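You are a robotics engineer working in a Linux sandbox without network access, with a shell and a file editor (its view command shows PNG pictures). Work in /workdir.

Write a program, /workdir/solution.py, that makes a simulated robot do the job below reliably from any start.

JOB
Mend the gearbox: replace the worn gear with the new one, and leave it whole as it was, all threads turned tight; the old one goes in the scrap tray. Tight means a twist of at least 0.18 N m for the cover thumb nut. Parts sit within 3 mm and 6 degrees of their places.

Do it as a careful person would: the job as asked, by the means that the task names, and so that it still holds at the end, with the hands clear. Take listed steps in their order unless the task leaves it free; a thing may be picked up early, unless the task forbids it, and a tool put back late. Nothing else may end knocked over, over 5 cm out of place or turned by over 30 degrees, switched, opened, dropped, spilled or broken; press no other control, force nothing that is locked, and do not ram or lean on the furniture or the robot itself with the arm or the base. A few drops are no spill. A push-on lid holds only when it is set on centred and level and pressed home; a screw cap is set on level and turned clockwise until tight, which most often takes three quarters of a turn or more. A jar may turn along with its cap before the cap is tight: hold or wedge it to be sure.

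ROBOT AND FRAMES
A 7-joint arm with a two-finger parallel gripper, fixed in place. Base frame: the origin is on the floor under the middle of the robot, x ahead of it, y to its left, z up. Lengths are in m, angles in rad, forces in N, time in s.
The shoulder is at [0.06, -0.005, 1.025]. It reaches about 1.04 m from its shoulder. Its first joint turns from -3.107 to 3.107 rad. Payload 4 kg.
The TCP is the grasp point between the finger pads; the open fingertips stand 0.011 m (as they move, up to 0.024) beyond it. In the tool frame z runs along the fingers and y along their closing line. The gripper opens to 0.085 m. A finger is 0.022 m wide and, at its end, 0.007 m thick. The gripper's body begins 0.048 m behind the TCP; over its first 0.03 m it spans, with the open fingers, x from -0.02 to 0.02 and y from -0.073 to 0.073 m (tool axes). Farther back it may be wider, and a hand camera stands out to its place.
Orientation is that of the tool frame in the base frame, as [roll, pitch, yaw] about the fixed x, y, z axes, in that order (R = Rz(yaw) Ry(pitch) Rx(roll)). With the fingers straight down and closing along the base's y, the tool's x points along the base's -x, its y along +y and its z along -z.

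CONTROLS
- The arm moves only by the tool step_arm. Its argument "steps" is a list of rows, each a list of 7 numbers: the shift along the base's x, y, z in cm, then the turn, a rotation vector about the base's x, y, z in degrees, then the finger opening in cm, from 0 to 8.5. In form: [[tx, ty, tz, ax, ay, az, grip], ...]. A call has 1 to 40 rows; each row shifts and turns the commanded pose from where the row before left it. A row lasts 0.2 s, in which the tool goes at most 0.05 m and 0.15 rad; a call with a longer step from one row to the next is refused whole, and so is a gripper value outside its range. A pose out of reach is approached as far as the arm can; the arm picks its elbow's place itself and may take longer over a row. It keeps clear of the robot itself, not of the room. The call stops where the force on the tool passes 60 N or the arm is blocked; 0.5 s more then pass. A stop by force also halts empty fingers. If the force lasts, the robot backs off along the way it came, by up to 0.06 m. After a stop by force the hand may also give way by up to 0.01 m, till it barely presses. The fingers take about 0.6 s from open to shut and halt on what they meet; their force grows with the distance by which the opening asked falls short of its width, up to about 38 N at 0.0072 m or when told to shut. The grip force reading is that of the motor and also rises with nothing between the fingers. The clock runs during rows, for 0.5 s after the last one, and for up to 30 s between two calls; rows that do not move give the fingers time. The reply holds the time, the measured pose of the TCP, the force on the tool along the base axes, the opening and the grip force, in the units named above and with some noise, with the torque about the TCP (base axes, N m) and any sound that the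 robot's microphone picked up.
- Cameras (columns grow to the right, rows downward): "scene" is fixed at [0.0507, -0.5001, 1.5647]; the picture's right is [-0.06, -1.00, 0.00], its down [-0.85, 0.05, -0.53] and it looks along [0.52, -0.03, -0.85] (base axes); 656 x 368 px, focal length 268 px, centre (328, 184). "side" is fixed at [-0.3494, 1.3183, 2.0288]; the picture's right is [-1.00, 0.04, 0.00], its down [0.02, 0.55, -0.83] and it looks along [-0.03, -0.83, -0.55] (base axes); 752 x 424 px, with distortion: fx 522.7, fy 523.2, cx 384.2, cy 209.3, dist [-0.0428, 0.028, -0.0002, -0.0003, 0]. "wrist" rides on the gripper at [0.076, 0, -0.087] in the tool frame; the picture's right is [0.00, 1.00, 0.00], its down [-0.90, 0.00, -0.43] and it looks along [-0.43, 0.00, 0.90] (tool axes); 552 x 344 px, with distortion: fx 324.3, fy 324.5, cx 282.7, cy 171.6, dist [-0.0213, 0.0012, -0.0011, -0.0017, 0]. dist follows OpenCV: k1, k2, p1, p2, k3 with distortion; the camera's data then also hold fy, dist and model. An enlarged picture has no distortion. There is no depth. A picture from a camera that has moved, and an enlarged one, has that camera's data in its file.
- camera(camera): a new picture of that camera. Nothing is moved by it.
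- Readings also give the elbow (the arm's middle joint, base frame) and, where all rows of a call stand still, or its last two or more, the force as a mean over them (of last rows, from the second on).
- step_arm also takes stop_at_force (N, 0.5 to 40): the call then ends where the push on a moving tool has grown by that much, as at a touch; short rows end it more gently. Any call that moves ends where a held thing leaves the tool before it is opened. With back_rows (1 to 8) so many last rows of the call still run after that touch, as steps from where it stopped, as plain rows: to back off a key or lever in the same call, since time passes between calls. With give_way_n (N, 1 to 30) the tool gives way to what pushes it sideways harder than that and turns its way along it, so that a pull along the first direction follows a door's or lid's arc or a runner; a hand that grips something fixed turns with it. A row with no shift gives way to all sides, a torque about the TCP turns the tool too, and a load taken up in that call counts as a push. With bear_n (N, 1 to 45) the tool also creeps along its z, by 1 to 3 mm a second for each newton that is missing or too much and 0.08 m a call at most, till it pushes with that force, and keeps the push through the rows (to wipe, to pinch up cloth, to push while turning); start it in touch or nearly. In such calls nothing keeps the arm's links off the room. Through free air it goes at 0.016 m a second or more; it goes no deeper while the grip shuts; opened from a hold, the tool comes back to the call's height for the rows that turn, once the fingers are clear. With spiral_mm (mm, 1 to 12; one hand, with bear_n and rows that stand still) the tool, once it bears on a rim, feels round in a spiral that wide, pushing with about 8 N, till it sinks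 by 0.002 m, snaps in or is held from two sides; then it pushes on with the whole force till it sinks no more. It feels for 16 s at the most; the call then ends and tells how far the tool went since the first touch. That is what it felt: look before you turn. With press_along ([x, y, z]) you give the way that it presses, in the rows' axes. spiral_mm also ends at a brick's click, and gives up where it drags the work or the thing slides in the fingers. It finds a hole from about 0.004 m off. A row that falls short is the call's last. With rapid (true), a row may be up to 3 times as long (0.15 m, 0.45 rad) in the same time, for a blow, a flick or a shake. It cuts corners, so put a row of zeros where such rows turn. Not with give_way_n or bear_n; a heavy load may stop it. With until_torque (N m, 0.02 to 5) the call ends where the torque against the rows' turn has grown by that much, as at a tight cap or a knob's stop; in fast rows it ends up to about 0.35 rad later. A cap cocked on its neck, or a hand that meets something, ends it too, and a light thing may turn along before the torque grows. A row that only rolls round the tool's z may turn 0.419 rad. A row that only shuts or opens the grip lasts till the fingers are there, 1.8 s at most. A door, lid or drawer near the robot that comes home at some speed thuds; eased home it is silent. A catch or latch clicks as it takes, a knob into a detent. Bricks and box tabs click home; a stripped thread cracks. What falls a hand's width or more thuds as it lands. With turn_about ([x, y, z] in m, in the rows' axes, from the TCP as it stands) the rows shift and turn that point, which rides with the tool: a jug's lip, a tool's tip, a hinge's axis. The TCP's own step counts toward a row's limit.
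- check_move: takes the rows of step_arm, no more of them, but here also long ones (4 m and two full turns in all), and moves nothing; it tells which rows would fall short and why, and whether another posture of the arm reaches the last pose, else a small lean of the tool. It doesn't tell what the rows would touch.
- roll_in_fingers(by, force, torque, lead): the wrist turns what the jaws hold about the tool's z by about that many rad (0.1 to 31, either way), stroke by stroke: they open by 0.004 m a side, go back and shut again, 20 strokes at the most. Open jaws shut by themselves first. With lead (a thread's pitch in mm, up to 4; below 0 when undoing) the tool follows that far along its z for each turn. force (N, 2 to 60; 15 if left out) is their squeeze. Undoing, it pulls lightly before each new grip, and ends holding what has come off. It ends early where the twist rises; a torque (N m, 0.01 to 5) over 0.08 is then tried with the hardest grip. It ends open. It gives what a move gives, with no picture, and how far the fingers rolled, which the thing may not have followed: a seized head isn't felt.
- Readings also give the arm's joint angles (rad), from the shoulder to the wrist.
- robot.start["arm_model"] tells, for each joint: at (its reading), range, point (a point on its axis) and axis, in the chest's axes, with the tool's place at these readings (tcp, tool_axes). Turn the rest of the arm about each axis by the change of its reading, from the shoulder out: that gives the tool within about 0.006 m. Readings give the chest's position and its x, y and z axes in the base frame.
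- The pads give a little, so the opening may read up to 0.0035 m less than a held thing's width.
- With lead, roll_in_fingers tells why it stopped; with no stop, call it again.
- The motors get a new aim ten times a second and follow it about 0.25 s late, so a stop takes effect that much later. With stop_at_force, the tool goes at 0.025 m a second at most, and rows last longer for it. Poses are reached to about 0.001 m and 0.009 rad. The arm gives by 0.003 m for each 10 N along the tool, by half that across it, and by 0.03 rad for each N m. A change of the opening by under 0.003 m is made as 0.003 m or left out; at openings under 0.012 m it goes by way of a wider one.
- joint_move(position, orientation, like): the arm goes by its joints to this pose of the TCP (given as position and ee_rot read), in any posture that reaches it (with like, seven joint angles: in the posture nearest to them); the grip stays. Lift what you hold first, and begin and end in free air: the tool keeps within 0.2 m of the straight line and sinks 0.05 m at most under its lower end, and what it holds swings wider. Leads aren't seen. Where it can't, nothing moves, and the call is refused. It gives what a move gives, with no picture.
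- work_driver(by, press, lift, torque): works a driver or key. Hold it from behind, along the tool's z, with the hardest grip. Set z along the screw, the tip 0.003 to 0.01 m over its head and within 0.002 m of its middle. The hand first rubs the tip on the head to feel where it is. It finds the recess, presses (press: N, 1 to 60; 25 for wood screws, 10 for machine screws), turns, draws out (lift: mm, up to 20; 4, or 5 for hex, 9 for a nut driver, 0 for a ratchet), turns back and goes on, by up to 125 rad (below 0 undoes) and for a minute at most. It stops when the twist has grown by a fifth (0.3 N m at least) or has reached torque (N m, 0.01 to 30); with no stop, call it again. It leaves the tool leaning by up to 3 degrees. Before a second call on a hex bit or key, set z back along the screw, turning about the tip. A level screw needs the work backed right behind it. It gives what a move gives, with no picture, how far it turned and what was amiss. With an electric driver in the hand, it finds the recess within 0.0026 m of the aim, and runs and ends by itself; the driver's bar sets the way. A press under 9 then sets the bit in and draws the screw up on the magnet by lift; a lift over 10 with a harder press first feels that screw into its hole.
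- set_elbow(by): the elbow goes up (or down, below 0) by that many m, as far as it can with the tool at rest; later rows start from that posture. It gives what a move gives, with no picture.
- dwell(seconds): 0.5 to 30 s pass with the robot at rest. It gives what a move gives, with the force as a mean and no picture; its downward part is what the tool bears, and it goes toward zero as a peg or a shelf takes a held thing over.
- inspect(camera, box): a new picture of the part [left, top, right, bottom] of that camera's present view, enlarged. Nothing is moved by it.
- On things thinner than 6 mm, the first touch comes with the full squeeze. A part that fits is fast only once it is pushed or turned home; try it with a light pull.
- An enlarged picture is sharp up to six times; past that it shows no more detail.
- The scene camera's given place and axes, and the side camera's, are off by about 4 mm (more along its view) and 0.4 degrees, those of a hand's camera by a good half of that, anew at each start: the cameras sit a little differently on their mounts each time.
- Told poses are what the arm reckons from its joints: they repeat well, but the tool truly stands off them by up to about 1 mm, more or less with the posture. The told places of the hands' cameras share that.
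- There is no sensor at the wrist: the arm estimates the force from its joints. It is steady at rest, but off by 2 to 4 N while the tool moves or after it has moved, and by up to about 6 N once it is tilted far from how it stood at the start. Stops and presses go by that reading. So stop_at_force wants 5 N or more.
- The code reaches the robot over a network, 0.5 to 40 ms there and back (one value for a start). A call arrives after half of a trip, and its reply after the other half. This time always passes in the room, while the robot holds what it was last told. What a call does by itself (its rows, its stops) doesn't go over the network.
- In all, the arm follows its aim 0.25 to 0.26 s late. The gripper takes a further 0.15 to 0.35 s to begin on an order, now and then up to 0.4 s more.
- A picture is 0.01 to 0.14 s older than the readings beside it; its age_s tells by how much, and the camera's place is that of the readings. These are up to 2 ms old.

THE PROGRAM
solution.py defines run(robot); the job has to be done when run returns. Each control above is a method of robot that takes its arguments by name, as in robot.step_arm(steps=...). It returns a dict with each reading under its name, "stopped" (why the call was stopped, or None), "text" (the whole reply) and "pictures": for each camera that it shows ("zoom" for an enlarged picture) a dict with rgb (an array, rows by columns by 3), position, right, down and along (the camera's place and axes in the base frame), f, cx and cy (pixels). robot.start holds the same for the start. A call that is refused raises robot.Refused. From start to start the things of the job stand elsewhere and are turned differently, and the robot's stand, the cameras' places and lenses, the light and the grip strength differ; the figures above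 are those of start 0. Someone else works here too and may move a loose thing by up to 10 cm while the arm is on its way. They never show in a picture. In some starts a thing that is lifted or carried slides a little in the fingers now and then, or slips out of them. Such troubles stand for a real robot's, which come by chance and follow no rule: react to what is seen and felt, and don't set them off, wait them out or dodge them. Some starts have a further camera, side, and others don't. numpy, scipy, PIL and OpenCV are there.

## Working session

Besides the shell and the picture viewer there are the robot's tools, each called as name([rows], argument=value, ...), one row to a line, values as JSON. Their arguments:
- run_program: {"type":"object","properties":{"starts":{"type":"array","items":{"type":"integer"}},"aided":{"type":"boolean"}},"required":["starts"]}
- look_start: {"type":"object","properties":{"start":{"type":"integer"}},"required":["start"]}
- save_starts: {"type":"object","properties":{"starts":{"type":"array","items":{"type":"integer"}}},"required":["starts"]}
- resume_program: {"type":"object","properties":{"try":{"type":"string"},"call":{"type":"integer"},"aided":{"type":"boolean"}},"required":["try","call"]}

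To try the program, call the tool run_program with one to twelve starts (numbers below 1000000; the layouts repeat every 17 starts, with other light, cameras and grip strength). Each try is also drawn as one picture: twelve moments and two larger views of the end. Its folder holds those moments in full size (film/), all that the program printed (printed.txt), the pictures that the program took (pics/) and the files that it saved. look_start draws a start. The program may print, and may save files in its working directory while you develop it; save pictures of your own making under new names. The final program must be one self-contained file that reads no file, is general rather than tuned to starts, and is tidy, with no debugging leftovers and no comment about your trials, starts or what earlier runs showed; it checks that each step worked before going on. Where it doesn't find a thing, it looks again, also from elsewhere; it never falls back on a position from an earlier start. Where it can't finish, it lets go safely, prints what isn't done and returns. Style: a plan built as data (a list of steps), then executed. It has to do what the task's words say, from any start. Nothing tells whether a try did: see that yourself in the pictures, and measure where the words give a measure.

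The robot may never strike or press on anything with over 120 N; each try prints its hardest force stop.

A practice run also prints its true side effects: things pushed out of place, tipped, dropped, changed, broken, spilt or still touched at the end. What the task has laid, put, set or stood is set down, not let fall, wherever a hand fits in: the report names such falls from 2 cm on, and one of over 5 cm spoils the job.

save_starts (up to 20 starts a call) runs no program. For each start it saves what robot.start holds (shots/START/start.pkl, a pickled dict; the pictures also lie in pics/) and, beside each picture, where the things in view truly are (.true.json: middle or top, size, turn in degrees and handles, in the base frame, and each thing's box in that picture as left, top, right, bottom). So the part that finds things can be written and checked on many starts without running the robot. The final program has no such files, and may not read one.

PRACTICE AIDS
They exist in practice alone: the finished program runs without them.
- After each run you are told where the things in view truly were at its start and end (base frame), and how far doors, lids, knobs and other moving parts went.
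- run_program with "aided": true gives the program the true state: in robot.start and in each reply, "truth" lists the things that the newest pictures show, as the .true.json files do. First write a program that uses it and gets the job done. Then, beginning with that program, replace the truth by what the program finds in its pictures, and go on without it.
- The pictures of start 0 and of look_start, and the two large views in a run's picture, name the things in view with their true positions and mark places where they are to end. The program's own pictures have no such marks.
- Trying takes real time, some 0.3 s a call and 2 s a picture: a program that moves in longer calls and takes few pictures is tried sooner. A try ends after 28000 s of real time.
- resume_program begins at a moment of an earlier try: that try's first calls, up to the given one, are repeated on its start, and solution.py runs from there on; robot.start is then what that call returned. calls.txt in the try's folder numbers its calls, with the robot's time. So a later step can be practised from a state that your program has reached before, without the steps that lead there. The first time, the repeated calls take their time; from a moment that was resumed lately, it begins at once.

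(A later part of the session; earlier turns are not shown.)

```bash
cd /workdir; ls; ls runs | tail -20; tail -40 /tmp/f0.txt; ps aux | grep fake | head; wc -l src/*
```

```text
dev
pics
runs
shots
solution.py
src
start0
view
021_start2
021_start3
021_start4
021_start5
021_start6
021_start7
021_start9
022_solution.py
022_start11
022_start12
022_start13
022_start15
022_start18
022_start19
022_start20
022_start21
022_start22
022_start24
022_start26
022_start8
Done: look the work over
   FAKE: dropped cap
cap: the held thing left the tool
   t=90 cpu=34 release cap [-148.28  -63.63    0.26] 0 tilt 0 lean 38 twist -133
Done: pull off the cap
   t=109 cpu=36 release crank [ 159.37 -135.79    0.26] -15 tilt 0 lean 0 twist -81
Done: lift off the crank
   t=128 cpu=37 release collar [169.76  63.66   0.23] -15 tilt 0 lean 0 twist -72
Done: lift off the collar
   t=200 cpu=39 release front thumb nut [180.26 -74.36   0.21] 105 tilt 0 lean 0 twist -16
Done: unscrew the front thumb nut
   FAKE: dropped left thumb nut
left thumb nut: the held thing left the tool
agent     7453  0.0  0.0   7696  3212 ?        S    20:07   0:00 timeout 560 python -u dev/fake.py 0 {1:(1,(115,20,0)),6:(2,(150,-60,0)),12:(1,(-130,-30,0))}
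agent     7487  0.0  0.0   4320  2692 ?        S    20:09   0:00 grep fake
   92 src/a_head.py
   80 src/b_solids.py
  172 src/c_things.py
  289 src/d_vision.py
  168 src/e_arm.py
  380 src/f_world.py
  302 src/g_plan.py
  398 src/h_job.py
 1881 total
```

```bash
cd /workdir; cat src/a_head.py src/b_solids.py src/c_things.py
```

```text
"""Mend the churn gearbox: strip it, swap the worn gear for the new one and build it up again.

Every part is found by fitting its shape to the edges in the hand camera's pictures.
Lengths are in mm and angles in degrees, except where the robot is called.
"""
import math
from contextlib import suppress
from dataclasses import dataclass, replace
from functools import cached_property, lru_cache
from operator import itemgetter

import cv2
import numpy as np
from scipy.spatial import ConvexHull
from scipy.spatial.transform import Rotation


class Trouble(Exception):
    """A step did not work out."""


first, second = itemgetter(0), itemgetter(1)


# ---------------------------------------------------------------- poses (4 x 4 matrices)

UP = np.array([0.0, 0.0, 1.0])
inv = np.linalg.inv


def pose(at=(0, 0, 0), turn=(0, 0, 0)):
    """A pose from a position and a rotation vector."""
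    T = np.eye(4)
    T[:3, :3] = cv2.Rodrigues(np.radians(np.array(turn, float)))[0]
    T[:3, 3] = at
    return T


def shift(x=0.0, y=0.0, z=0.0):
    return pose((x, y, z))


def spin(angle):
    return pose(turn=(0, 0, angle))


def upright(at, yaw):
    return pose(at, (0, 0, yaw))


def apply(T, points):
    return np.asarray(points, float) @ T[:3, :3].T + T[:3, 3]


def about(point, turn):
    """The motion that turns space about a point."""
    return pose(point, turn) @ pose(-np.asarray(point, float))


def turn_of(T):
    return Rotation.from_matrix(T[:3, :3]).as_rotvec(degrees=True)


def bearing(vector):
    return math.degrees(math.atan2(vector[1], vector[0]))


def heading(angle):
    return np.array([math.cos(math.radians(angle)), math.sin(math.radians(angle)), 0.0])


def yaw_of(T):
    return bearing(T[:3, 0])


def tilt_of(T):
    return math.degrees(math.acos(np.clip(T[2, 2], -1, 1)))


def wrap(angle, period=360.0):
    return (angle + period / 2) % period - period / 2


def norm(vector):
    return float(np.linalg.norm(vector))


def grid(*axes):
    """Every combination of the given values, one per row."""
    return np.stack(np.meshgrid(*axes, indexing='ij'), -1).reshape(-1, len(axes))


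# ---------------------------------------------------------------- shapes (lists of solids)

class Solid:
    """A convex piece of a thing. Its outline and its rims (closed lines) show as edges."""

    def __init__(self, corners, rims=(), outline=True, clear=False):
        hull = ConvexHull(corners)
        self.corners = hull.points[hull.vertices]
        self.planes = np.unique(hull.equations.round(4), axis=0)
        self.middle = self.corners.mean(0)
        self.radius = np.linalg.norm(self.corners - self.middle, axis=1).max()
        self.rims = [np.asarray(rim, float) for rim in rims]
        self.outline, self.clear = outline, clear

    @cached_property
    def skin(self):
        """Points spread over the surface."""
        step = 2.5 if self.radius < 60 else 5.0
        points = grid(*(np.linspace(low, high, math.ceil((high - low) / step) + 1)
                        for low, high in zip(self.corners.min(0), self.corners.max(0))))
        heights = points @ self.planes[:, :3].T + self.planes[:, 3]
        height, face = heights.max(1), self.planes[heights.argmax(1), :3]
        return (points - height[:, None] * face)[np.abs(height) <= step / 2]

    def hides(self, points, eye, margin):
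        """Which points the solid, grown by the margin, hides from the eye."""
        rays = eye - points
        hidden = (np.linalg.norm(np.cross(rays, self.middle - points), axis=1)
                  < (self.radius + 2) * np.linalg.norm(rays, axis=1))
        outside = points[hidden] @ self.planes[:, :3].T + self.planes[:, 3] - margin
        closing = rays[hidden] @ self.planes[:, :3].T
        with np.errstate(divide='ignore', invalid='ignore'):
            crossing = -outside / closing
        enter = np.where(closing < 0, crossing, 0).max(1)
        leave = np.where(closing >= 0, crossing, 1).min(1)
        hidden[hidden] = np.maximum(enter, 0) < np.minimum(leave, 1)
        return hidden


def ring(radius, z, at=(0, 0)):
    angle = np.linspace(0, 2 * np.pi, 96 if radius > 40 else 32, endpoint=False)
    return np.c_[at[0] + radius * np.cos(angle), at[1] + radius * np.sin(angle), np.full_like(angle, z)]


def square(half, z):
    return [(-half, -half, z), (half, -half, z), (half, half, z), (-half, half, z)]


def lathe(profile, rims=(), at=(0, 0), **options):
    """A round solid from (radius, height) pairs."""
    return Solid(np.vstack([ring(r, z, at) for r, z in profile]), [ring(r, z, at) for r, z in rims], **options)


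def rod(radius, foot, top, at):
    return lathe([(radius, foot), (radius, top - 1), (radius - 1, top)], at=at)


def block(low, high, rounding=0.0, rims=(), **options):
    """A box with rounded edges."""
    corners = grid(*zip(np.add(low, rounding), np.subtract(high, rounding)))
    if rounding:
        ball = grid(*[(-1.0, 0.0, 1.0)] * 3)
        ball = ball[ball.any(1)]
        corners = (corners[:, None] + rounding * ball / np.linalg.norm(ball, axis=1, keepdims=True)).reshape(-1, 3)
    return Solid(corners, rims, **options)


def wheel(teeth, foot, top, phase=0.0):
    """A toothed wheel of module 2.5."""
    flank = [(2.25, 0.09), (0.05, 0.21), (-3.15, 0.25)]
    tooth = [(r, -share) for r, share in flank[::-1]] + flank
    rim = np.array([(1.25 * teeth + r) * heading(phase + (k + share) * 360 / teeth)
                    for k in range(teeth) for r, share in tooth])
    return Solid(np.vstack([rim + foot * UP, rim + top * UP]), [rim + foot * UP, rim + top * UP], outline=False)


def corners_of(shape):
    return np.vstack([solid.corners for solid in shape])


# ---------------------------------------------------------------- the things of the job

@dataclass(frozen=True)
class Hold:
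    """Where the fingers can take a part. They shut along its y axis, or along that axis turned."""
    centre: tuple
    width: float
    turn: tuple = (0, 0, 0)


@dataclass(eq=False)
class Thing:
    """A thing with its shape (z up, standing on z = 0) and what is known of its whereabouts."""
    name: str
    shape: list
    colour: tuple
    period: float = 0.0            # the turn about z after which it looks the same; 0 if it is round
    holds: tuple = ()              # the first is the usual one, the others help to stand it up
    rests: tuple = ()              # the turns in which it may lie once it has fallen over
    seat: tuple = (0, 0, 0)        # its place in the churn's frame
    mouth: float = 0.0             # the height over its seat at which the close fit begins
    tip: float = 0.0               # the height over its seat at which it is clear of its pin
    slop: float = 1.5              # how far it can lean on its pin
    settle: float = 0.0            # from how far a tilt it surely drops back upright
    bite: float = 0.0              # the last of its way down, which takes turning or pressing
    thread: float = None           # for a nut, how far it is screwed on
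    pose: np.ndarray = None

    @property
    def round(self):
        return self.period < 360

    @property
    def steady_rests(self):
        return [UPRIGHT] + [rest for rest in self.rests if rest != ON_SIDE or not self.period]

    @cached_property
    def corners(self):
        return corners_of(self.shape)

    @cached_property
    def skin(self):
        return np.vstack([solid.skin for solid in self.shape])

    @cached_property
    def middle(self):
        return (self.corners.min(0) + self.corners.max(0)) / 2

    @cached_property
    def radius(self):
        return np.linalg.norm(self.corners - self.middle, axis=1).max()

    def turns(self, rest):
        """The turns in which it may be found in a rest."""
        yaws = np.arange(0, 360, min(15, 400 / self.radius))
        phases = np.arange(3) * self.period / 3 if self.period < 90 and rest != ON_SIDE else np.zeros(1)
        if rest in (UPRIGHT, ON_HEAD):
            yaws = yaws[yaws < self.period] if self.period >= 90 else [0]
        return [spin(yaw) @ pose(turn=rest) @ spin(phase) for yaw in yaws for phase in np.unique(phases)]

    def resting(self, turn, spot):
        """Its pose when it is so turned and rests with its middle over the spot."""
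        turned = apply(turn, self.corners)
        return pose(np.subtract(spot, [*apply(turn, self.middle)[:2], turned[:, 2].min()])) @ turn


GEAR_PIN, GREEN_PIN, PINION_PIN = (0, 0), (50.2, 0), (30, 34.85)
STUDS = (-62.2, -11.9), (34, -54)
LID_HEIGHT, LID_RADIUS, COVER_HEIGHT = 111, 90, 153
TRAY_FLOOR = 4
THREAD, PITCH = 1760, 1.0                   # how far a nut turns from loose to tight; its advance per turn
UPRIGHT, ON_SIDE, ON_HEAD = (0, 0, 0), (0, 90, 0), (0, 180, 0)
ENDS = (90, 0, 0)                           # the turn of a hold by top and bottom
SAGS = pose(turn=(0, -3, 0)), pose(turn=(0, -7.5, 0))       # how the crank hangs with the cap on, and with it off


def make_things():
    """The things of the job by their short names."""
    churn = [lathe([(LID_RADIUS, LID_HEIGHT - 4), (LID_RADIUS, LID_HEIGHT - 0.3)]),
             lathe([(86, 0), (86, LID_HEIGHT - 4)], outline=False), rod(4.7, LID_HEIGHT, 148, (-5.5, 50.1))]
    for at in STUDS:
        churn += [rod(6.1, LID_HEIGHT, 148, at), rod(3, 148, 158.2, at)]
    for at in GEAR_PIN, GREEN_PIN, PINION_PIN:
        churn += [lathe([(6.1, LID_HEIGHT), (6.1, 114)], at=at), rod(2.9, 114, 139, at)]

    tray = [block((-62, -62, 0), (62, 62, TRAY_FLOOR), outline=False)]
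    tray += [Solid(apply(spin(side), grid((62, 65), (-61, 61), (0, 16)))) for side in (0, 90, 180, 270)]

    gear = Thing('new gear', [wheel(28, 0, 8), lathe([(10.05, 8), (10.05, 24)], [(10.05, 24), (3.7, 24)])],
                 (235, 225, 205), 360 / 28, (Hold((0, 0, 17), 20), Hold((0, 0, 4), 73)),
                 (ON_SIDE, (0, 150, 0), ON_HEAD), (*GEAR_PIN, 114), 25, 25, settle=45)
    nut = Thing('left thumb nut', [lathe([(7.6, 0), (7.6, 4.8)], [(7.6, 0), (3.8, 0)]),
                                   lathe([(13.6, 4.8), (13.6, 15.9)], [(13.6, 4.8), (13.6, 15.9), (4.2, 15.9)])],
                (150, 100, 20), 0, (Hold((0, 0, 12.5), 26), Hold((0, 0, 8), 26), Hold((0, 0, 8), 16, ENDS)),
                (ON_SIDE, ON_HEAD), (*STUDS[0], COVER_HEIGHT), 5, 5, settle=45, bite=5, thread=THREAD)
    holes = [ring(4.3, 5, STUDS[0]), ring(4.3, 5, STUDS[1]), ring(9.2, 5, PINION_PIN)]
    return {
        'churn': Thing('churn', churn, (105, 150, 185), 360),
        'spares tray': Thing('spares tray', tray, (40, 55, 110), 90),
        'scrap tray': Thing('scrap tray', tray, (40, 40, 40), 90),
        'new gear': gear,
        'worn gear': replace(gear, name='worn gear', colour=(200, 170, 85)),
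        'green gear': Thing(
            'green gear',
            [wheel(12, 0, 9, 15), wheel(20, 9, 17, 13.2), lathe([(9.05, 17), (9.05, 31)], [(9.05, 31), (3.7, 31)])],
            (45, 115, 60), 18, (Hold((0, 0, 25.5), 18), Hold((0, 0, 13), 53)),
            (ON_SIDE, (0, 142, 0), ON_HEAD), (*GREEN_PIN, 114), 25, 25, settle=45),
        'pinion': Thing(
            'pinion',
            [lathe([(8, 0), (8, 9)]), wheel(12, 9, 17, 15), lathe([(8, 17), (8, 50.6), (7, 51.6)], [(8, 50.6)]),
             block((-3.9, -3.9, 51.6), (3.9, 3.9, 69), 0.6, [square(3.7, 69)])],
            (150, 90, 20), 90, (Hold((0, 0, 41), 16), Hold((0, 0, 32), 16)), ((0, 102, 0),),
            (*PINION_PIN, 114), 25, 25, settle=6),
        'cover': Thing(
            'cover',
            [block((-73.7, -63.7, 0), (79.4, 55.5, 5), rims=holes, clear=True),
             block((-34.2, -20.2, 5), (8.2, -6, 23.1), 2.7)],
            (105, 155, 200), 360, (Hold((-5, -13.1, 14.5), 14), Hold((-13, -13.1, 14.5), 42, (0, 0, 90))), (),
            (0, 0, 148), 10, 36),
        'left nut': nut,
        'front nut': replace(nut, name='front thumb nut', seat=(*STUDS[1], COVER_HEIGHT)),
        'collar': Thing(
            'collar', [lathe([(15.05, 0), (15.05, 12.1)], [(15.05, 0), (15.05, 12.1), (8.2, 12.1)])],
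            (235, 130, 35), 0, (Hold((0, 0, 8), 30), Hold((0, 0, 6), 12, ENDS)), (ON_SIDE,),
            (*PINION_PIN, COVER_HEIGHT), 12.5, 30, settle=45),
        'crank': Thing(
            'crank',
            [block((-10.6, -10.6, 0), (10.6, 10.6, 10.8), 2.7, [square(4.3, 10.8)]),
             block((-76, -6.8, 0.4), (-10.6, 6.8, 10), 1.5),
             lathe([(6.6, 11.6), (9.9, 14.9), (11.1, 19.4), (11.1, 34.4), (9.9, 38.9), (6.6, 42.2), (2.1, 43.4)],
                   at=(-65.8, 0))],
            (150, 30, 30), 360,
            (Hold((0, 0, 7.5), 22), Hold((-65.8, 0, 28), 22, (0, 0, 90)), Hold((-33, 0, 5.2), 10, ENDS)),
            ((90, 0, 0), (-90, 0, 0)), (*PINION_PIN, 165.6), 18, 18, 6, settle=12),
        'cap': Thing(
            'cap', [lathe([(10.4, 0), (10.45, 14.3), (8.5, 16.6)], [(8.5, 16.6), (10.45, 14.3), (10.45, 8), (6.5, 0)])],
            (35, 35, 40), 0, (Hold((0, 0, 9), 21), Hold((0, 0, 5), 21), Hold((0, 0, 8.3), 16.5, ENDS)),
            (ON_SIDE, ON_HEAD), (*PINION_PIN, 176.5), 7, 24, 3, settle=30, bite=2),
    }


# ---------------------------------------------------------------- the hand, in the tool frame

def fingertip(opening):
    """How far the fingertips stand beyond the TCP."""
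    return math.sqrt(57.15 ** 2 - (opening / 2 - 5.8) ** 2) - 33.1


@lru_cache(None)
def hand_boxes(opening):
    """The low and high corners of the pads, fingers and knuckles, then of the body, wrist and camera."""
    half, tip = opening / 2, fingertip(opening)
    finger = np.array([[(-11, half, tip - 38), (11, half + 7.5, tip)],
                       [(-9, half + 7, tip - 38), (9, half + 14, tip - 10)],
                       [(-19, half + 6, tip - 72), (19, half + 32, tip - 34)]])
    return np.vstack([finger, np.sort(finger * (1, -1, 1), axis=1),
                      [[(-20, -58 - 0.36 * half, -78), (20, 58 + 0.36 * half, -48)],
                       [(-47, -47, -350), (47, 47, -78)], [(0, -48, -140), (118, 48, -70)]]])


@lru_cache(None)
def fingers(opening):
    return [block(low, high) for low, high in hand_boxes(opening)[:6]]


def pad_faces(opening):
    """The grey sides of the finger pads, which the hand camera always has in view."""
    face = np.array([(11.5, 1.57, -3.55), (11.5, 6.7, -3.55), (11.5, 6.7, -37.5), (11.5, 1.57, -37.5)])
    face += (0, opening / 2, fingertip(opening))
    return [Solid(np.vstack([side, side * (-1, 1, 1)]), [side], outline=False) for side in (face, face * (1, -1, 1))]
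```

```bash
cd /workdir; cat src/d_vision.py src/e_arm.py
```

```text
# ---------------------------------------------------------------- fitting shapes to pictures

EDGE_CONTRAST = 0.04
DIRECTIONS = 8


def tone_of(rgb):
    return np.log(np.asarray(rgb, np.float32) + 25)


def hue_of(tone):
    """Red and blue against green, which shade and shine change but little."""
    return tone[..., ::2] - tone[..., 1:2]


def edge_strength(slope):
    return slope ** 2 / (slope ** 2 + EDGE_CONTRAST ** 2)


def camera_of(picture):
    T = pose(1000 * np.asarray(picture['position']))
    T[:3, :3] = Rotation.from_matrix(np.transpose([picture['right'], picture['down'], picture['along']])).as_matrix()
    return T


class View:
    """A picture without distortion, with its camera's pose and the (shape, pose) bodies of the hand in it."""

    def __init__(self, picture, camera, hand=(), longest_f=np.inf):
        self.camera, self.hand, self.f = camera, hand, min(float(picture['f']), longest_f)
        shrink = self.f / picture['f']
        rgb = cv2.resize(picture['rgb'].astype(np.float32), None, fx=shrink, fy=shrink, interpolation=cv2.INTER_AREA)
        self.centre = shrink * np.array([picture['cx'], picture['cy']]) - 0.5
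        self.size = np.array(rgb.shape[1::-1])
        self.rgb = cv2.GaussianBlur(rgb, (0, 0), 0.9)
        self.tone = tone_of(self.rgb)
        self.ridge_maps = {}

    def pixels(self, points):
        """Where points of the camera's own frame show."""
        return self.centre + self.f * points[..., :2] / np.maximum(points[..., 2:], 1.0)

    def project(self, points):
        return self.pixels(apply(inv(self.camera), points))

    def rays(self, pixels):
        return np.c_[(pixels - self.centre) / self.f, np.ones(len(pixels))] @ self.camera[:3, :3].T

    def normals(self, points, directions):
        along = self.project(points + 0.1 * directions) - self.project(points)
        return along[:, ::-1] * (1, -1) / (np.linalg.norm(along, axis=1, keepdims=True) + 1e-9)

    def scale(self, point):
        """Pixels per mm at a point."""
        return self.f / max(norm(point - self.camera[:3, 3]), 50)

    def shows(self, pixels, border=3):
        return ((pixels >= border) & (pixels < self.size - 1 - border)).all(-1)

    def colours(self, pixels):
        pixels = np.asarray(pixels, np.float32)
        return cv2.remap(self.rgb, pixels[..., 0], pixels[..., 1], cv2.INTER_LINEAR, borderMode=cv2.BORDER_REPLICATE)

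    def tones(self, pixels):
        return tone_of(self.colours(pixels))

    def hidden(self, points, bodies, margin=0.8):
        """Which points lie behind the hand or behind one of the (shape, pose) bodies."""
        hidden = np.zeros(len(points), bool)
        for shape, place in [*self.hand, *bodies]:
            back = inv(place)
            local, eye = apply(back, points), apply(back, self.camera[:3, 3])
            for solid in shape:
                if not solid.clear:
                    hidden |= solid.hides(local, eye, margin)
        return hidden

    def ridges(self, tolerance):
        """For each direction of the normal, a map of how strong an edge lies within so many pixels."""
        if tolerance not in self.ridge_maps:
            dx, dy = (cv2.Sobel(self.tone, cv2.CV_32F, *order, scale=1 / 8) for order in ((1, 0), (0, 1)))
            xx, xy, yy = (dx * dx).sum(2), (dx * dy).sum(2), (dy * dy).sum(2)
            slope, angle = np.sqrt(xx + yy), 0.5 * np.arctan2(2 * xy, xx - yy)
            v, u = np.indices(slope.shape, np.float32)
            beside = [cv2.remap(slope, u + side * np.cos(angle), v + side * np.sin(angle), cv2.INTER_LINEAR)
                      for side in (-1, 1)]
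            strength = edge_strength(slope) * (slope >= np.maximum(*beside))
            disc = cv2.getStructuringElement(cv2.MORPH_ELLIPSE, (2 * tolerance + 1,) * 2)
            maps = np.array([cv2.GaussianBlur(cv2.dilate(strength * np.cos(angle - k * np.pi / DIRECTIONS) ** 8, disc),
                                              (0, 0), 0.6 * tolerance) for k in range(DIRECTIONS)])
            maps -= 0.4 * np.roll(maps, DIRECTIONS // 2, 0)
            maps[:, [0, -1]] = maps[:, :, [0, -1]] = 0
            self.ridge_maps[tolerance] = maps
        return self.ridge_maps[tolerance]


def trace(line, step):
    """Evenly spaced points along a closed line, with its direction at each."""
    sides = np.roll(line, -1, 0) - line
    lengths = np.linalg.norm(sides, axis=1)
    ends = np.cumsum(lengths)
    along = np.arange(step / 2, ends[-1], step)
    k = np.searchsorted(ends, along)
    directions = sides[k] / lengths[k, None]
    return line[k] + directions * (along - ends[k] + lengths[k])[:, None], directions


def edges(view, shape, place, others=(), spacing=4.0, hand=True):
    """The points on a shape's edges that a view should show, with the edges' directions, in the shape's frame."""
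    seen = inv(view.camera) @ place
    lines = [rim for solid in shape for rim in solid.rims]
    for solid in shape:
        if solid.outline:
            flat = view.pixels(apply(seen, solid.corners)).astype(np.float32)
            lines.append(solid.corners[cv2.convexHull(flat, returnPoints=False)[:, 0]])
    step = spacing / view.scale(apply(place, shape[0].middle))
    points, directions = (np.vstack(column) for column in zip(*(trace(line, step) for line in lines)))
    keep, eye = view.shows(view.pixels(apply(seen, points))), inv(seen)[:3, 3]
    for solid in shape:
        if not solid.clear:
            keep[keep] = ~solid.hides(points[keep], eye, -0.1)
    if hand:
        keep[keep] = ~view.hidden(apply(place, points[keep]), others)
    points, directions = points[keep], directions[keep]
    apart = np.sort(np.unique(view.pixels(apply(seen, points)) // (0.8 * spacing) @ (1, 1e4), return_index=True)[1])
    return points[apart], directions[apart]


def support(view, points, directions, shifts, step):
    """How well the picture bears out edge points when they are moved by each of the shifts, which lie a step apart."""
    if not len(points):
        return np.zeros(len(shifts))
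    maps = view.ridges(max(1, round(0.45 * step * view.scale(points.mean(0)))))
    normals = view.normals(points, directions)
    layer = np.round(np.arctan2(normals[:, 1], normals[:, 0]) * DIRECTIONS / np.pi).astype(int) % DIRECTIONS
    moved = apply(inv(view.camera), points) + (shifts @ view.camera[:3, :3])[:, None]
    pixels = np.clip(view.pixels(moved) + 0.5, 0, view.size - 1).astype(int)
    return maps[layer, pixels[..., 1], pixels[..., 0]].mean(1)


def nearest_edges(view, pixels, normals, reach):
    """For each pixel the distance along its normal to the likeliest edge, and that edge's strength (0 to 1)."""
    offsets = np.arange(-math.ceil(2 * reach) - 2, math.ceil(2 * reach) + 2.1, 0.5)
    line = pixels[:, None] + offsets[:, None] * normals[:, None]
    aside = 1.2 * (normals[:, ::-1] * (1, -1))[:, None]
    colours = sum(view.colours(line + side * aside) for side in (-1, 0, 1)) / 3
    slope = np.linalg.norm((colours[:, 2:] - colours[:, :-2]) / (colours.mean(1, keepdims=True) + 25), axis=2)
    before, here, after = slope[:, :-2], slope[:, 1:-1], slope[:, 2:]
    offsets = offsets[2:-2] + 0.25 * np.clip((after - before) / (2 * here - before - after + 1e-9), -1, 1)
    strength = edge_strength(here) * ((here >= before) & (here > after))
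    best = (strength * np.exp(-0.5 * (offsets / reach) ** 2)).argmax(1)
    rows = np.arange(len(pixels))
    return offsets[rows, best], strength[rows, best]


def refine(sightings, start, spread, reaches=(4, 3, 2, 1.5, 1.5, 1.5)):
    """Adjust the numbers x, from a start, until the shapes lie on the edges.

    sightings(x) lists (view, shape, pose, bodies in the way); spread tells how far from zero each number
    is expected. Gives x and the match: the share of the shapes' edges that the pictures bear out.
    """
    x, spread = np.array(start, float), np.array(spread, float)
    match, samples = 0.0, []

    def pixels(x):
        return [view.project(apply(place, points)) for (view, _, place, _), (points, _) in zip(sightings(x), samples)]

    for turn, reach in enumerate(reaches):
        if turn % 3 == 0:
            samples = [edges(*sighting) for sighting in sightings(x)]
        if sum(len(points) for points, _ in samples) < 12:
            return x, 0.0
        now, found = pixels(x), []
        for (view, _, place, _), (points, directions), seen in zip(sightings(x), samples, now):
            if len(points):
                normals = view.normals(apply(place, points), directions @ place[:3, :3].T)
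                found.append((normals, *nearest_edges(view, seen, normals, reach)))
        normals, gap, strength = (np.concatenate(column) for column in zip(*found))
        slopes = np.stack([((np.vstack(pixels(x + 0.01 * unit)) - np.vstack(now)) * normals).sum(1) / 0.01
                           for unit in np.eye(len(x))], 1)
        change = np.zeros(len(x))
        for _ in range(4):
            weight = 0.2 * strength / (1 + ((gap - slopes @ change) / (0.6 * reach)) ** 2) ** 2
            change = np.linalg.solve(slopes.T @ (slopes * weight[:, None]) + np.diag(spread ** -2),
                                     slopes.T @ (weight * gap) - x / spread ** 2)
        x = x + change
        match = float(np.mean(strength * np.exp(-0.5 * ((gap - slopes @ change) / 1.2) ** 2)))
    return x, match


def fit(views, bodies, frame, scope, spread, others=(), step=1.0):
    """The small motion after which (shape, pose) bodies best fit the views, and the match.

    Scope (how far to search) and spread (how far off to expect them) each hold three shifts and three
    turns along the axes of the frame.
    """
    def motion(x):
        return frame @ pose(x[:3], x[3:]) @ inv(frame)

    def sightings(x):
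        moved = [(shape, motion(x) @ place) for shape, place in bodies]
        return [(view, *body, [*others, *moved[:k], *moved[k + 1:]]) for view in views for k, body in enumerate(moved)]

    local = np.vstack([apply(inv(frame) @ place, corners_of(shape)) for shape, place in bodies])
    levers = [np.linalg.norm(np.delete(local, axis, 1), axis=1).max() for axis in range(3)]
    steps = np.array([step] * 3 + [math.degrees(1.3 * step / lever) for lever in levers])
    axes = [size * np.arange(-round(far / size), round(far / size) + 1) for far, size in zip(scope, steps)]
    shifts, turns = grid(*axes[:3]), grid(*axes[3:])
    scores = np.zeros((len(turns), len(shifts)))
    for view, shape, place, in_the_way in sightings(np.zeros(6)):
        points, along = edges(view, shape, place, in_the_way)
        some = slice(None, None, 1 + len(points) // 120)
        for row, turn in zip(scores, turns):
            turned = motion([0, 0, 0, *turn]) @ place
            row += len(points) * support(view, apply(turned, points[some]), along[some] @ turned[:3, :3].T,
                                         shifts @ frame[:3, :3].T, step)
    trials = np.c_[np.tile(shifts, (len(turns), 1)), np.repeat(turns, len(shifts), 0)]
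    scores, top, starts = scores.ravel(), abs(scores.max()), []
    while len(starts) < 3 and (not starts or scores.max() > 0.85 * top):
        starts.append(trials[scores.argmax()])
        scores[(np.abs(trials - starts[-1]) < 1.5 * steps).all(1)] = -np.inf
    if all(abs(start / steps).max() > 0.5 for start in starts):
        starts.append(np.zeros(6))
    x, match = max((refine(sightings, start, spread) for start in starts),
                   key=lambda result: result[1] - 0.01 * min(norm(result[0] / spread) ** 2, 6))
    return motion(x), match


def sweep(view, thing, turns, spot, scope, step):
    """The likeliest pose of a thing that rests, in one of the turns, within scope of a spot."""
    across = step * np.arange(-round(scope / step), round(scope / step) + 1)
    shifts, found = grid(across, across, [0.0]), []
    spacing = max(3.0, 0.1 * thing.radius * view.scale(spot))
    for turn in turns:
        place = thing.resting(turn, spot)
        points, along = edges(view, thing.shape, place, spacing=spacing, hand=False)
        scores = support(view, apply(place, points), along @ place[:3, :3].T, shifts, step)
        found.append((scores.max(), pose(shifts[scores.argmax()]) @ place))
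    return max(found, key=first)[1]


def colour_match(tones, colour):
    """How near (0 to 1) tones come to a colour."""
    own = tone_of(colour)
    return np.exp(-0.5 * ((np.linalg.norm(hue_of(tones) - hue_of(own), axis=-1) / 0.3) ** 2
                          + ((tones - own).mean(-1) / 0.8) ** 2))


def likeness(view, shape, place, colour):
    """How near (0 to 1) what shows of a shape comes to a colour."""
    points = apply(place, [0.6 * corner + 0.4 * solid.middle for solid in shape if not solid.clear
                           for corner in solid.corners[::1 + len(solid.corners) // 24]])
    pixels = view.project(points)[view.shows(view.project(points)) & ~view.hidden(points, ())]
    return float(np.percentile(colour_match(view.tones(pixels[None]), colour), 65)) if len(pixels) else 0.0


def promise(view, thing, known, size):
    """For each pixel, how likely it is to show a thing of that size: by its colour and by unexplained edges all round."""
    unexplained = np.ones(view.size[::-1], np.float32)
    for body in known:
        for pixel in view.project(apply(body[1], edges(view, *body, [b for b in known if b is not body], 3)[0])):
            cv2.circle(unexplained, pixel.round().astype(int).tolist(), 2, 0, -1)
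    for shape, place in view.hand:
        for solid in shape:
            outline = cv2.convexHull(view.project(apply(place, solid.corners)).astype(np.int32))
            cv2.fillConvexPoly(unexplained, outline, 0)
            cv2.polylines(unexplained, [outline], True, 0, 9)
    busy = np.array([cv2.GaussianBlur(ridge.clip(0) * unexplained, (0, 0), 0.3 * size) for ridge in view.ridges(1)])
    all_round = np.minimum(busy, np.roll(busy, DIRECTIONS // 2, 0)).mean(0)
    colour = cv2.GaussianBlur(colour_match(view.tone, thing.colour) * unexplained, (0, 0), 0.15 * size)
    return np.sqrt(all_round) * (0.15 + colour)


def blue_discs(view):
    """Where the churn's blue lid may lie: for each large blue patch, the middle of a level disc of the lid's size."""
    hue = hue_of(view.tone)
    found = []
    for blueness in 0.3, 0.15, 0.0:
        mask = ((hue[..., 1] - hue[..., 0] > blueness) & (hue[..., 0] < blueness / -4)).astype(np.uint8)
        mask = cv2.morphologyEx(mask, cv2.MORPH_CLOSE, np.ones((5, 5), np.uint8))
        patches = cv2.findContours(mask, cv2.RETR_EXTERNAL, cv2.CHAIN_APPROX_SIMPLE)[0]
        for patch in sorted(patches, key=cv2.contourArea)[-4:]:
            rays = view.rays(patch[:, 0].astype(float))
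            if cv2.contourArea(patch) > 300 and rays[:, 2].max() < -0.2:
                (x, y), radius = cv2.minEnclosingCircle((1000 * rays[:, :2] / -rays[:, 2:]).astype(np.float32))
                found.append(view.camera[:3, 3] + np.array([x, y, -1000]) * LID_RADIUS / radius)
    return found


# ---------------------------------------------------------------- the arm

FLIP = np.diag([-1.0, 1.0, -1.0, 1.0])      # between the tool's frame and an upright one
UPPER_ARM, FOREARM, HAND = 420.8, 314.3, 309.5
REACH = 722                                 # of the wrist, with the elbow still bent
TWIST = 135                                 # how far the last joint is turned from its middle
PIVOT = 18                                  # from the TCP to what the fingers hold
GIVE = 0.6                                  # mm that the arm gives for each N of push
ROW_TIME, ROW_TURN, ROW_ROLL = 0.2, 7.6, 22.6


def lean_of(tool):
    """The rotation vector by which a tool leans from straight down."""
    axis = np.cross(UP, -tool[:3, 2])
    return axis / max(norm(axis), 1e-9) * tilt_of(tool @ FLIP)


def angle_between(a, b):
    return np.degrees(np.arctan2(np.linalg.norm(np.cross(a, b), axis=-1), (a * b).sum(-1)))


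class Arm:
    """Gathers rows with to(), circle() and jaws(), and sends them with go()."""

    def __init__(self, robot):
        self.robot, self.rows, self.grip = robot, [], 85.0
        joints = 1000 * np.array(robot.start['arm_model']['point'])
        self.shoulder = 1000 * np.array(robot.start['chest position']) + (*joints[0, :2], joints[1, 2])
        self.note(robot.start)
        self.halt()

    def note(self, reply):
        self.tool = pose(1000 * np.array(reply['position']))
        self.tool[:3, :3] = Rotation.from_euler('xyz', reply['ee_rot']).as_matrix()
        self.opening, self.force = 1000 * reply['opening'], np.array(reply['contact_force'])
        self.last_joint, self.heard = math.degrees(reply['joint angles'][-1]), str(reply.get('heard'))

    def halt(self):
        """Let further rows start from where the tool is."""
        self.rows, self.aim = [], self.tool
        self.twist = self.last_joint + wrap(self.posture(self.tool)[0] - self.last_joint)

    def posture(self, tools):
        """For tool poses: the twist of the last joint, the wrist's bend and its distance from the shoulder."""
        along = tools[..., :3, 2]
        wrist = tools[..., :3, 3] - HAND * along - self.shoulder
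        span, level = np.linalg.norm(wrist, axis=-1), np.linalg.norm(wrist[..., :2], axis=-1)
        rise = (np.arctan2(wrist[..., 2], level)
                - np.arccos(np.clip((FOREARM ** 2 + span ** 2 - UPPER_ARM ** 2) / (2 * FOREARM * span), -1, 1)))
        forearm = wrist * (1, 1, 0) * (np.cos(rise) / level)[..., None] + np.sin(rise)[..., None] * UP
        hinge = np.cross(along, forearm)
        twist = np.arctan2(-(hinge * tools[..., :3, 0]).sum(-1), (hinge * tools[..., :3, 1]).sum(-1))
        return np.degrees(twist), angle_between(forearm, along), span

    def shortfall(self, tools):
        """By how many degrees tool poses would have to lean towards the shoulder to be in reach."""
        inward = self.shoulder - tools[..., :3, 3] - PIVOT * tools[..., :3, 2]
        far, length = np.linalg.norm(inward, axis=-1), HAND + PIVOT
        allowed = np.degrees(np.arccos(np.clip((far ** 2 + length ** 2 - REACH ** 2) / (2 * far * length), -1, 1)))
        return np.maximum(angle_between(-tools[..., :3, 2], inward) - allowed, 0)

    def within_reach(self, tool):
        pivot = apply(tool, PIVOT * UP)
        axis = np.cross(self.shoulder - pivot, tool[:3, 2])
        return about(pivot, axis / norm(axis) * self.shortfall(tool)) @ tool

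    def facing(self, point, twist=0.0, lean=0.0):
        """The tool at a point with its camera on the far side, then twisted, and leant to point outward."""
        return upright(point, bearing(point - self.shoulder) + 180) @ pose(turn=(0, lean, 0)) @ spin(twist) @ FLIP

    def add_row(self, tool):
        move, turn = np.round(tool[:3, 3] - self.aim[:3, 3], 1), np.round(turn_of(tool @ inv(self.aim)), 1)
        self.aim = pose(move) @ about(self.aim[:3, 3], turn) @ self.aim
        self.twist += wrap(self.posture(self.aim)[0] - self.twist)
        self.rows.append([*(move / 10).tolist(), *turn.tolist(), round(self.grip / 10, 2)])

    def to(self, target, speed=200.0):
        """Add a straight way to a pose. The hand turns the way round that its last joint allows."""
        ends = self.aim, target
        points, leans = [T[:3, 3] for T in ends], [lean_of(T) for T in ends]
        yaws = [yaw_of(pose(turn=-lean) @ T @ FLIP) for T, lean in zip(ends, leans)]
        needed = (self.posture(target)[0] - self.twist
                  + wrap(bearing(points[1] - self.shoulder) - bearing(points[0] - self.shoulder)))
        swing = needed + wrap(yaws[1] - yaws[0] - needed)
        count = math.ceil(max(norm(points[1] - points[0]) / (ROW_TIME * speed),
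                              math.hypot(swing, norm(leans[1] - leans[0])) / ROW_TURN, 1))
        for share in np.arange(1, count + 1) / count:
            self.add_row(self.within_reach(
                pose(points[0] + share * (points[1] - points[0]), leans[0] + share * (leans[1] - leans[0]))
                @ spin(yaws[0] + share * swing) @ FLIP))
        return self

    def rise(self, height, speed=200.0):
        return self.to(shift(z=height) @ self.aim, speed)

    def circle(self, point, angle, rise=0.0):
        """Add a turn about the upright line through a point, counter-clockwise from above."""
        start = self.aim
        rolls_only = norm((point - start[:3, 3])[:2]) < 0.2 and norm(lean_of(start)) < 0.2
        count = max(1, math.ceil(abs(angle) / (ROW_ROLL if rolls_only else ROW_TURN)))
        for share in np.arange(1, count + 1) / count:
            self.add_row(shift(z=share * rise) @ about(point, share * angle * UP) @ start)
        return self

    def jaws(self, opening):
        self.grip = min(float(opening), 85.0)
        return self.wait(1)

    def wait(self, rows):
        self.rows += [[0.0] * 6 + [round(self.grip / 10, 2)]] * rows
        return self

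    def go(self, **options):
        """Send the rows. True if a stop that the options ask for ended them."""
        rows, self.rows = self.rows, []
        for start in range(0, len(rows), 40):
            try:
                reply = self.robot.step_arm(steps=rows[start:start + 40], **options)
            except self.robot.Refused as refusal:
                self.halt()
                raise Trouble(f'the robot refused a move ({refusal})')
            self.note(reply)
            if reply['stopped']:
                self.halt()
                if not options or 'left the tool' in reply['stopped']:
                    raise Trouble(reply['stopped'])
                return True
        return False

    def press(self, force):
        """Press straight down, then ease off again. True if something snapped in."""
        self.wait(8).go(bear_n=force, press_along=[0, 0, -1])
        snapped = 'snap' in self.heard
        for _ in range(5):
            if self.force[2] > 4:
                self.halt()
                self.rise(GIVE * self.force[2], 25).go()
        self.halt()
        return snapped

    def arrive(self):
        """Send the rows, which lead through free air, and see that the tool gets to their end."""
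        target = self.aim
        for _ in range(3):
            self.go()
            off = inv(target) @ self.tool
            if norm(off[:3, 3]) < 2 and norm(turn_of(off)) < 1.5:
                return
            self.halt()
            self.to(target, 100)
        self.halt()
        raise Trouble('the arm fell short')

    def lower(self, target, near):
        """Come straight down to a pose, slowly from near mm over it, until the hand touches or is a little beyond.

        Gives the height over the pose at which it ended.
        """
        def height():
            return self.tool[2, 3] - target[2, 3]

        if height() > near + 2 and self.to(shift(z=near) @ target, 25).go(stop_at_force=10):
            return height()
        self.halt()
        self.to(shift(z=height() - 2) @ target, 10).to(shift(z=-4) @ target, 10).go(stop_at_force=5)
        return height()
```

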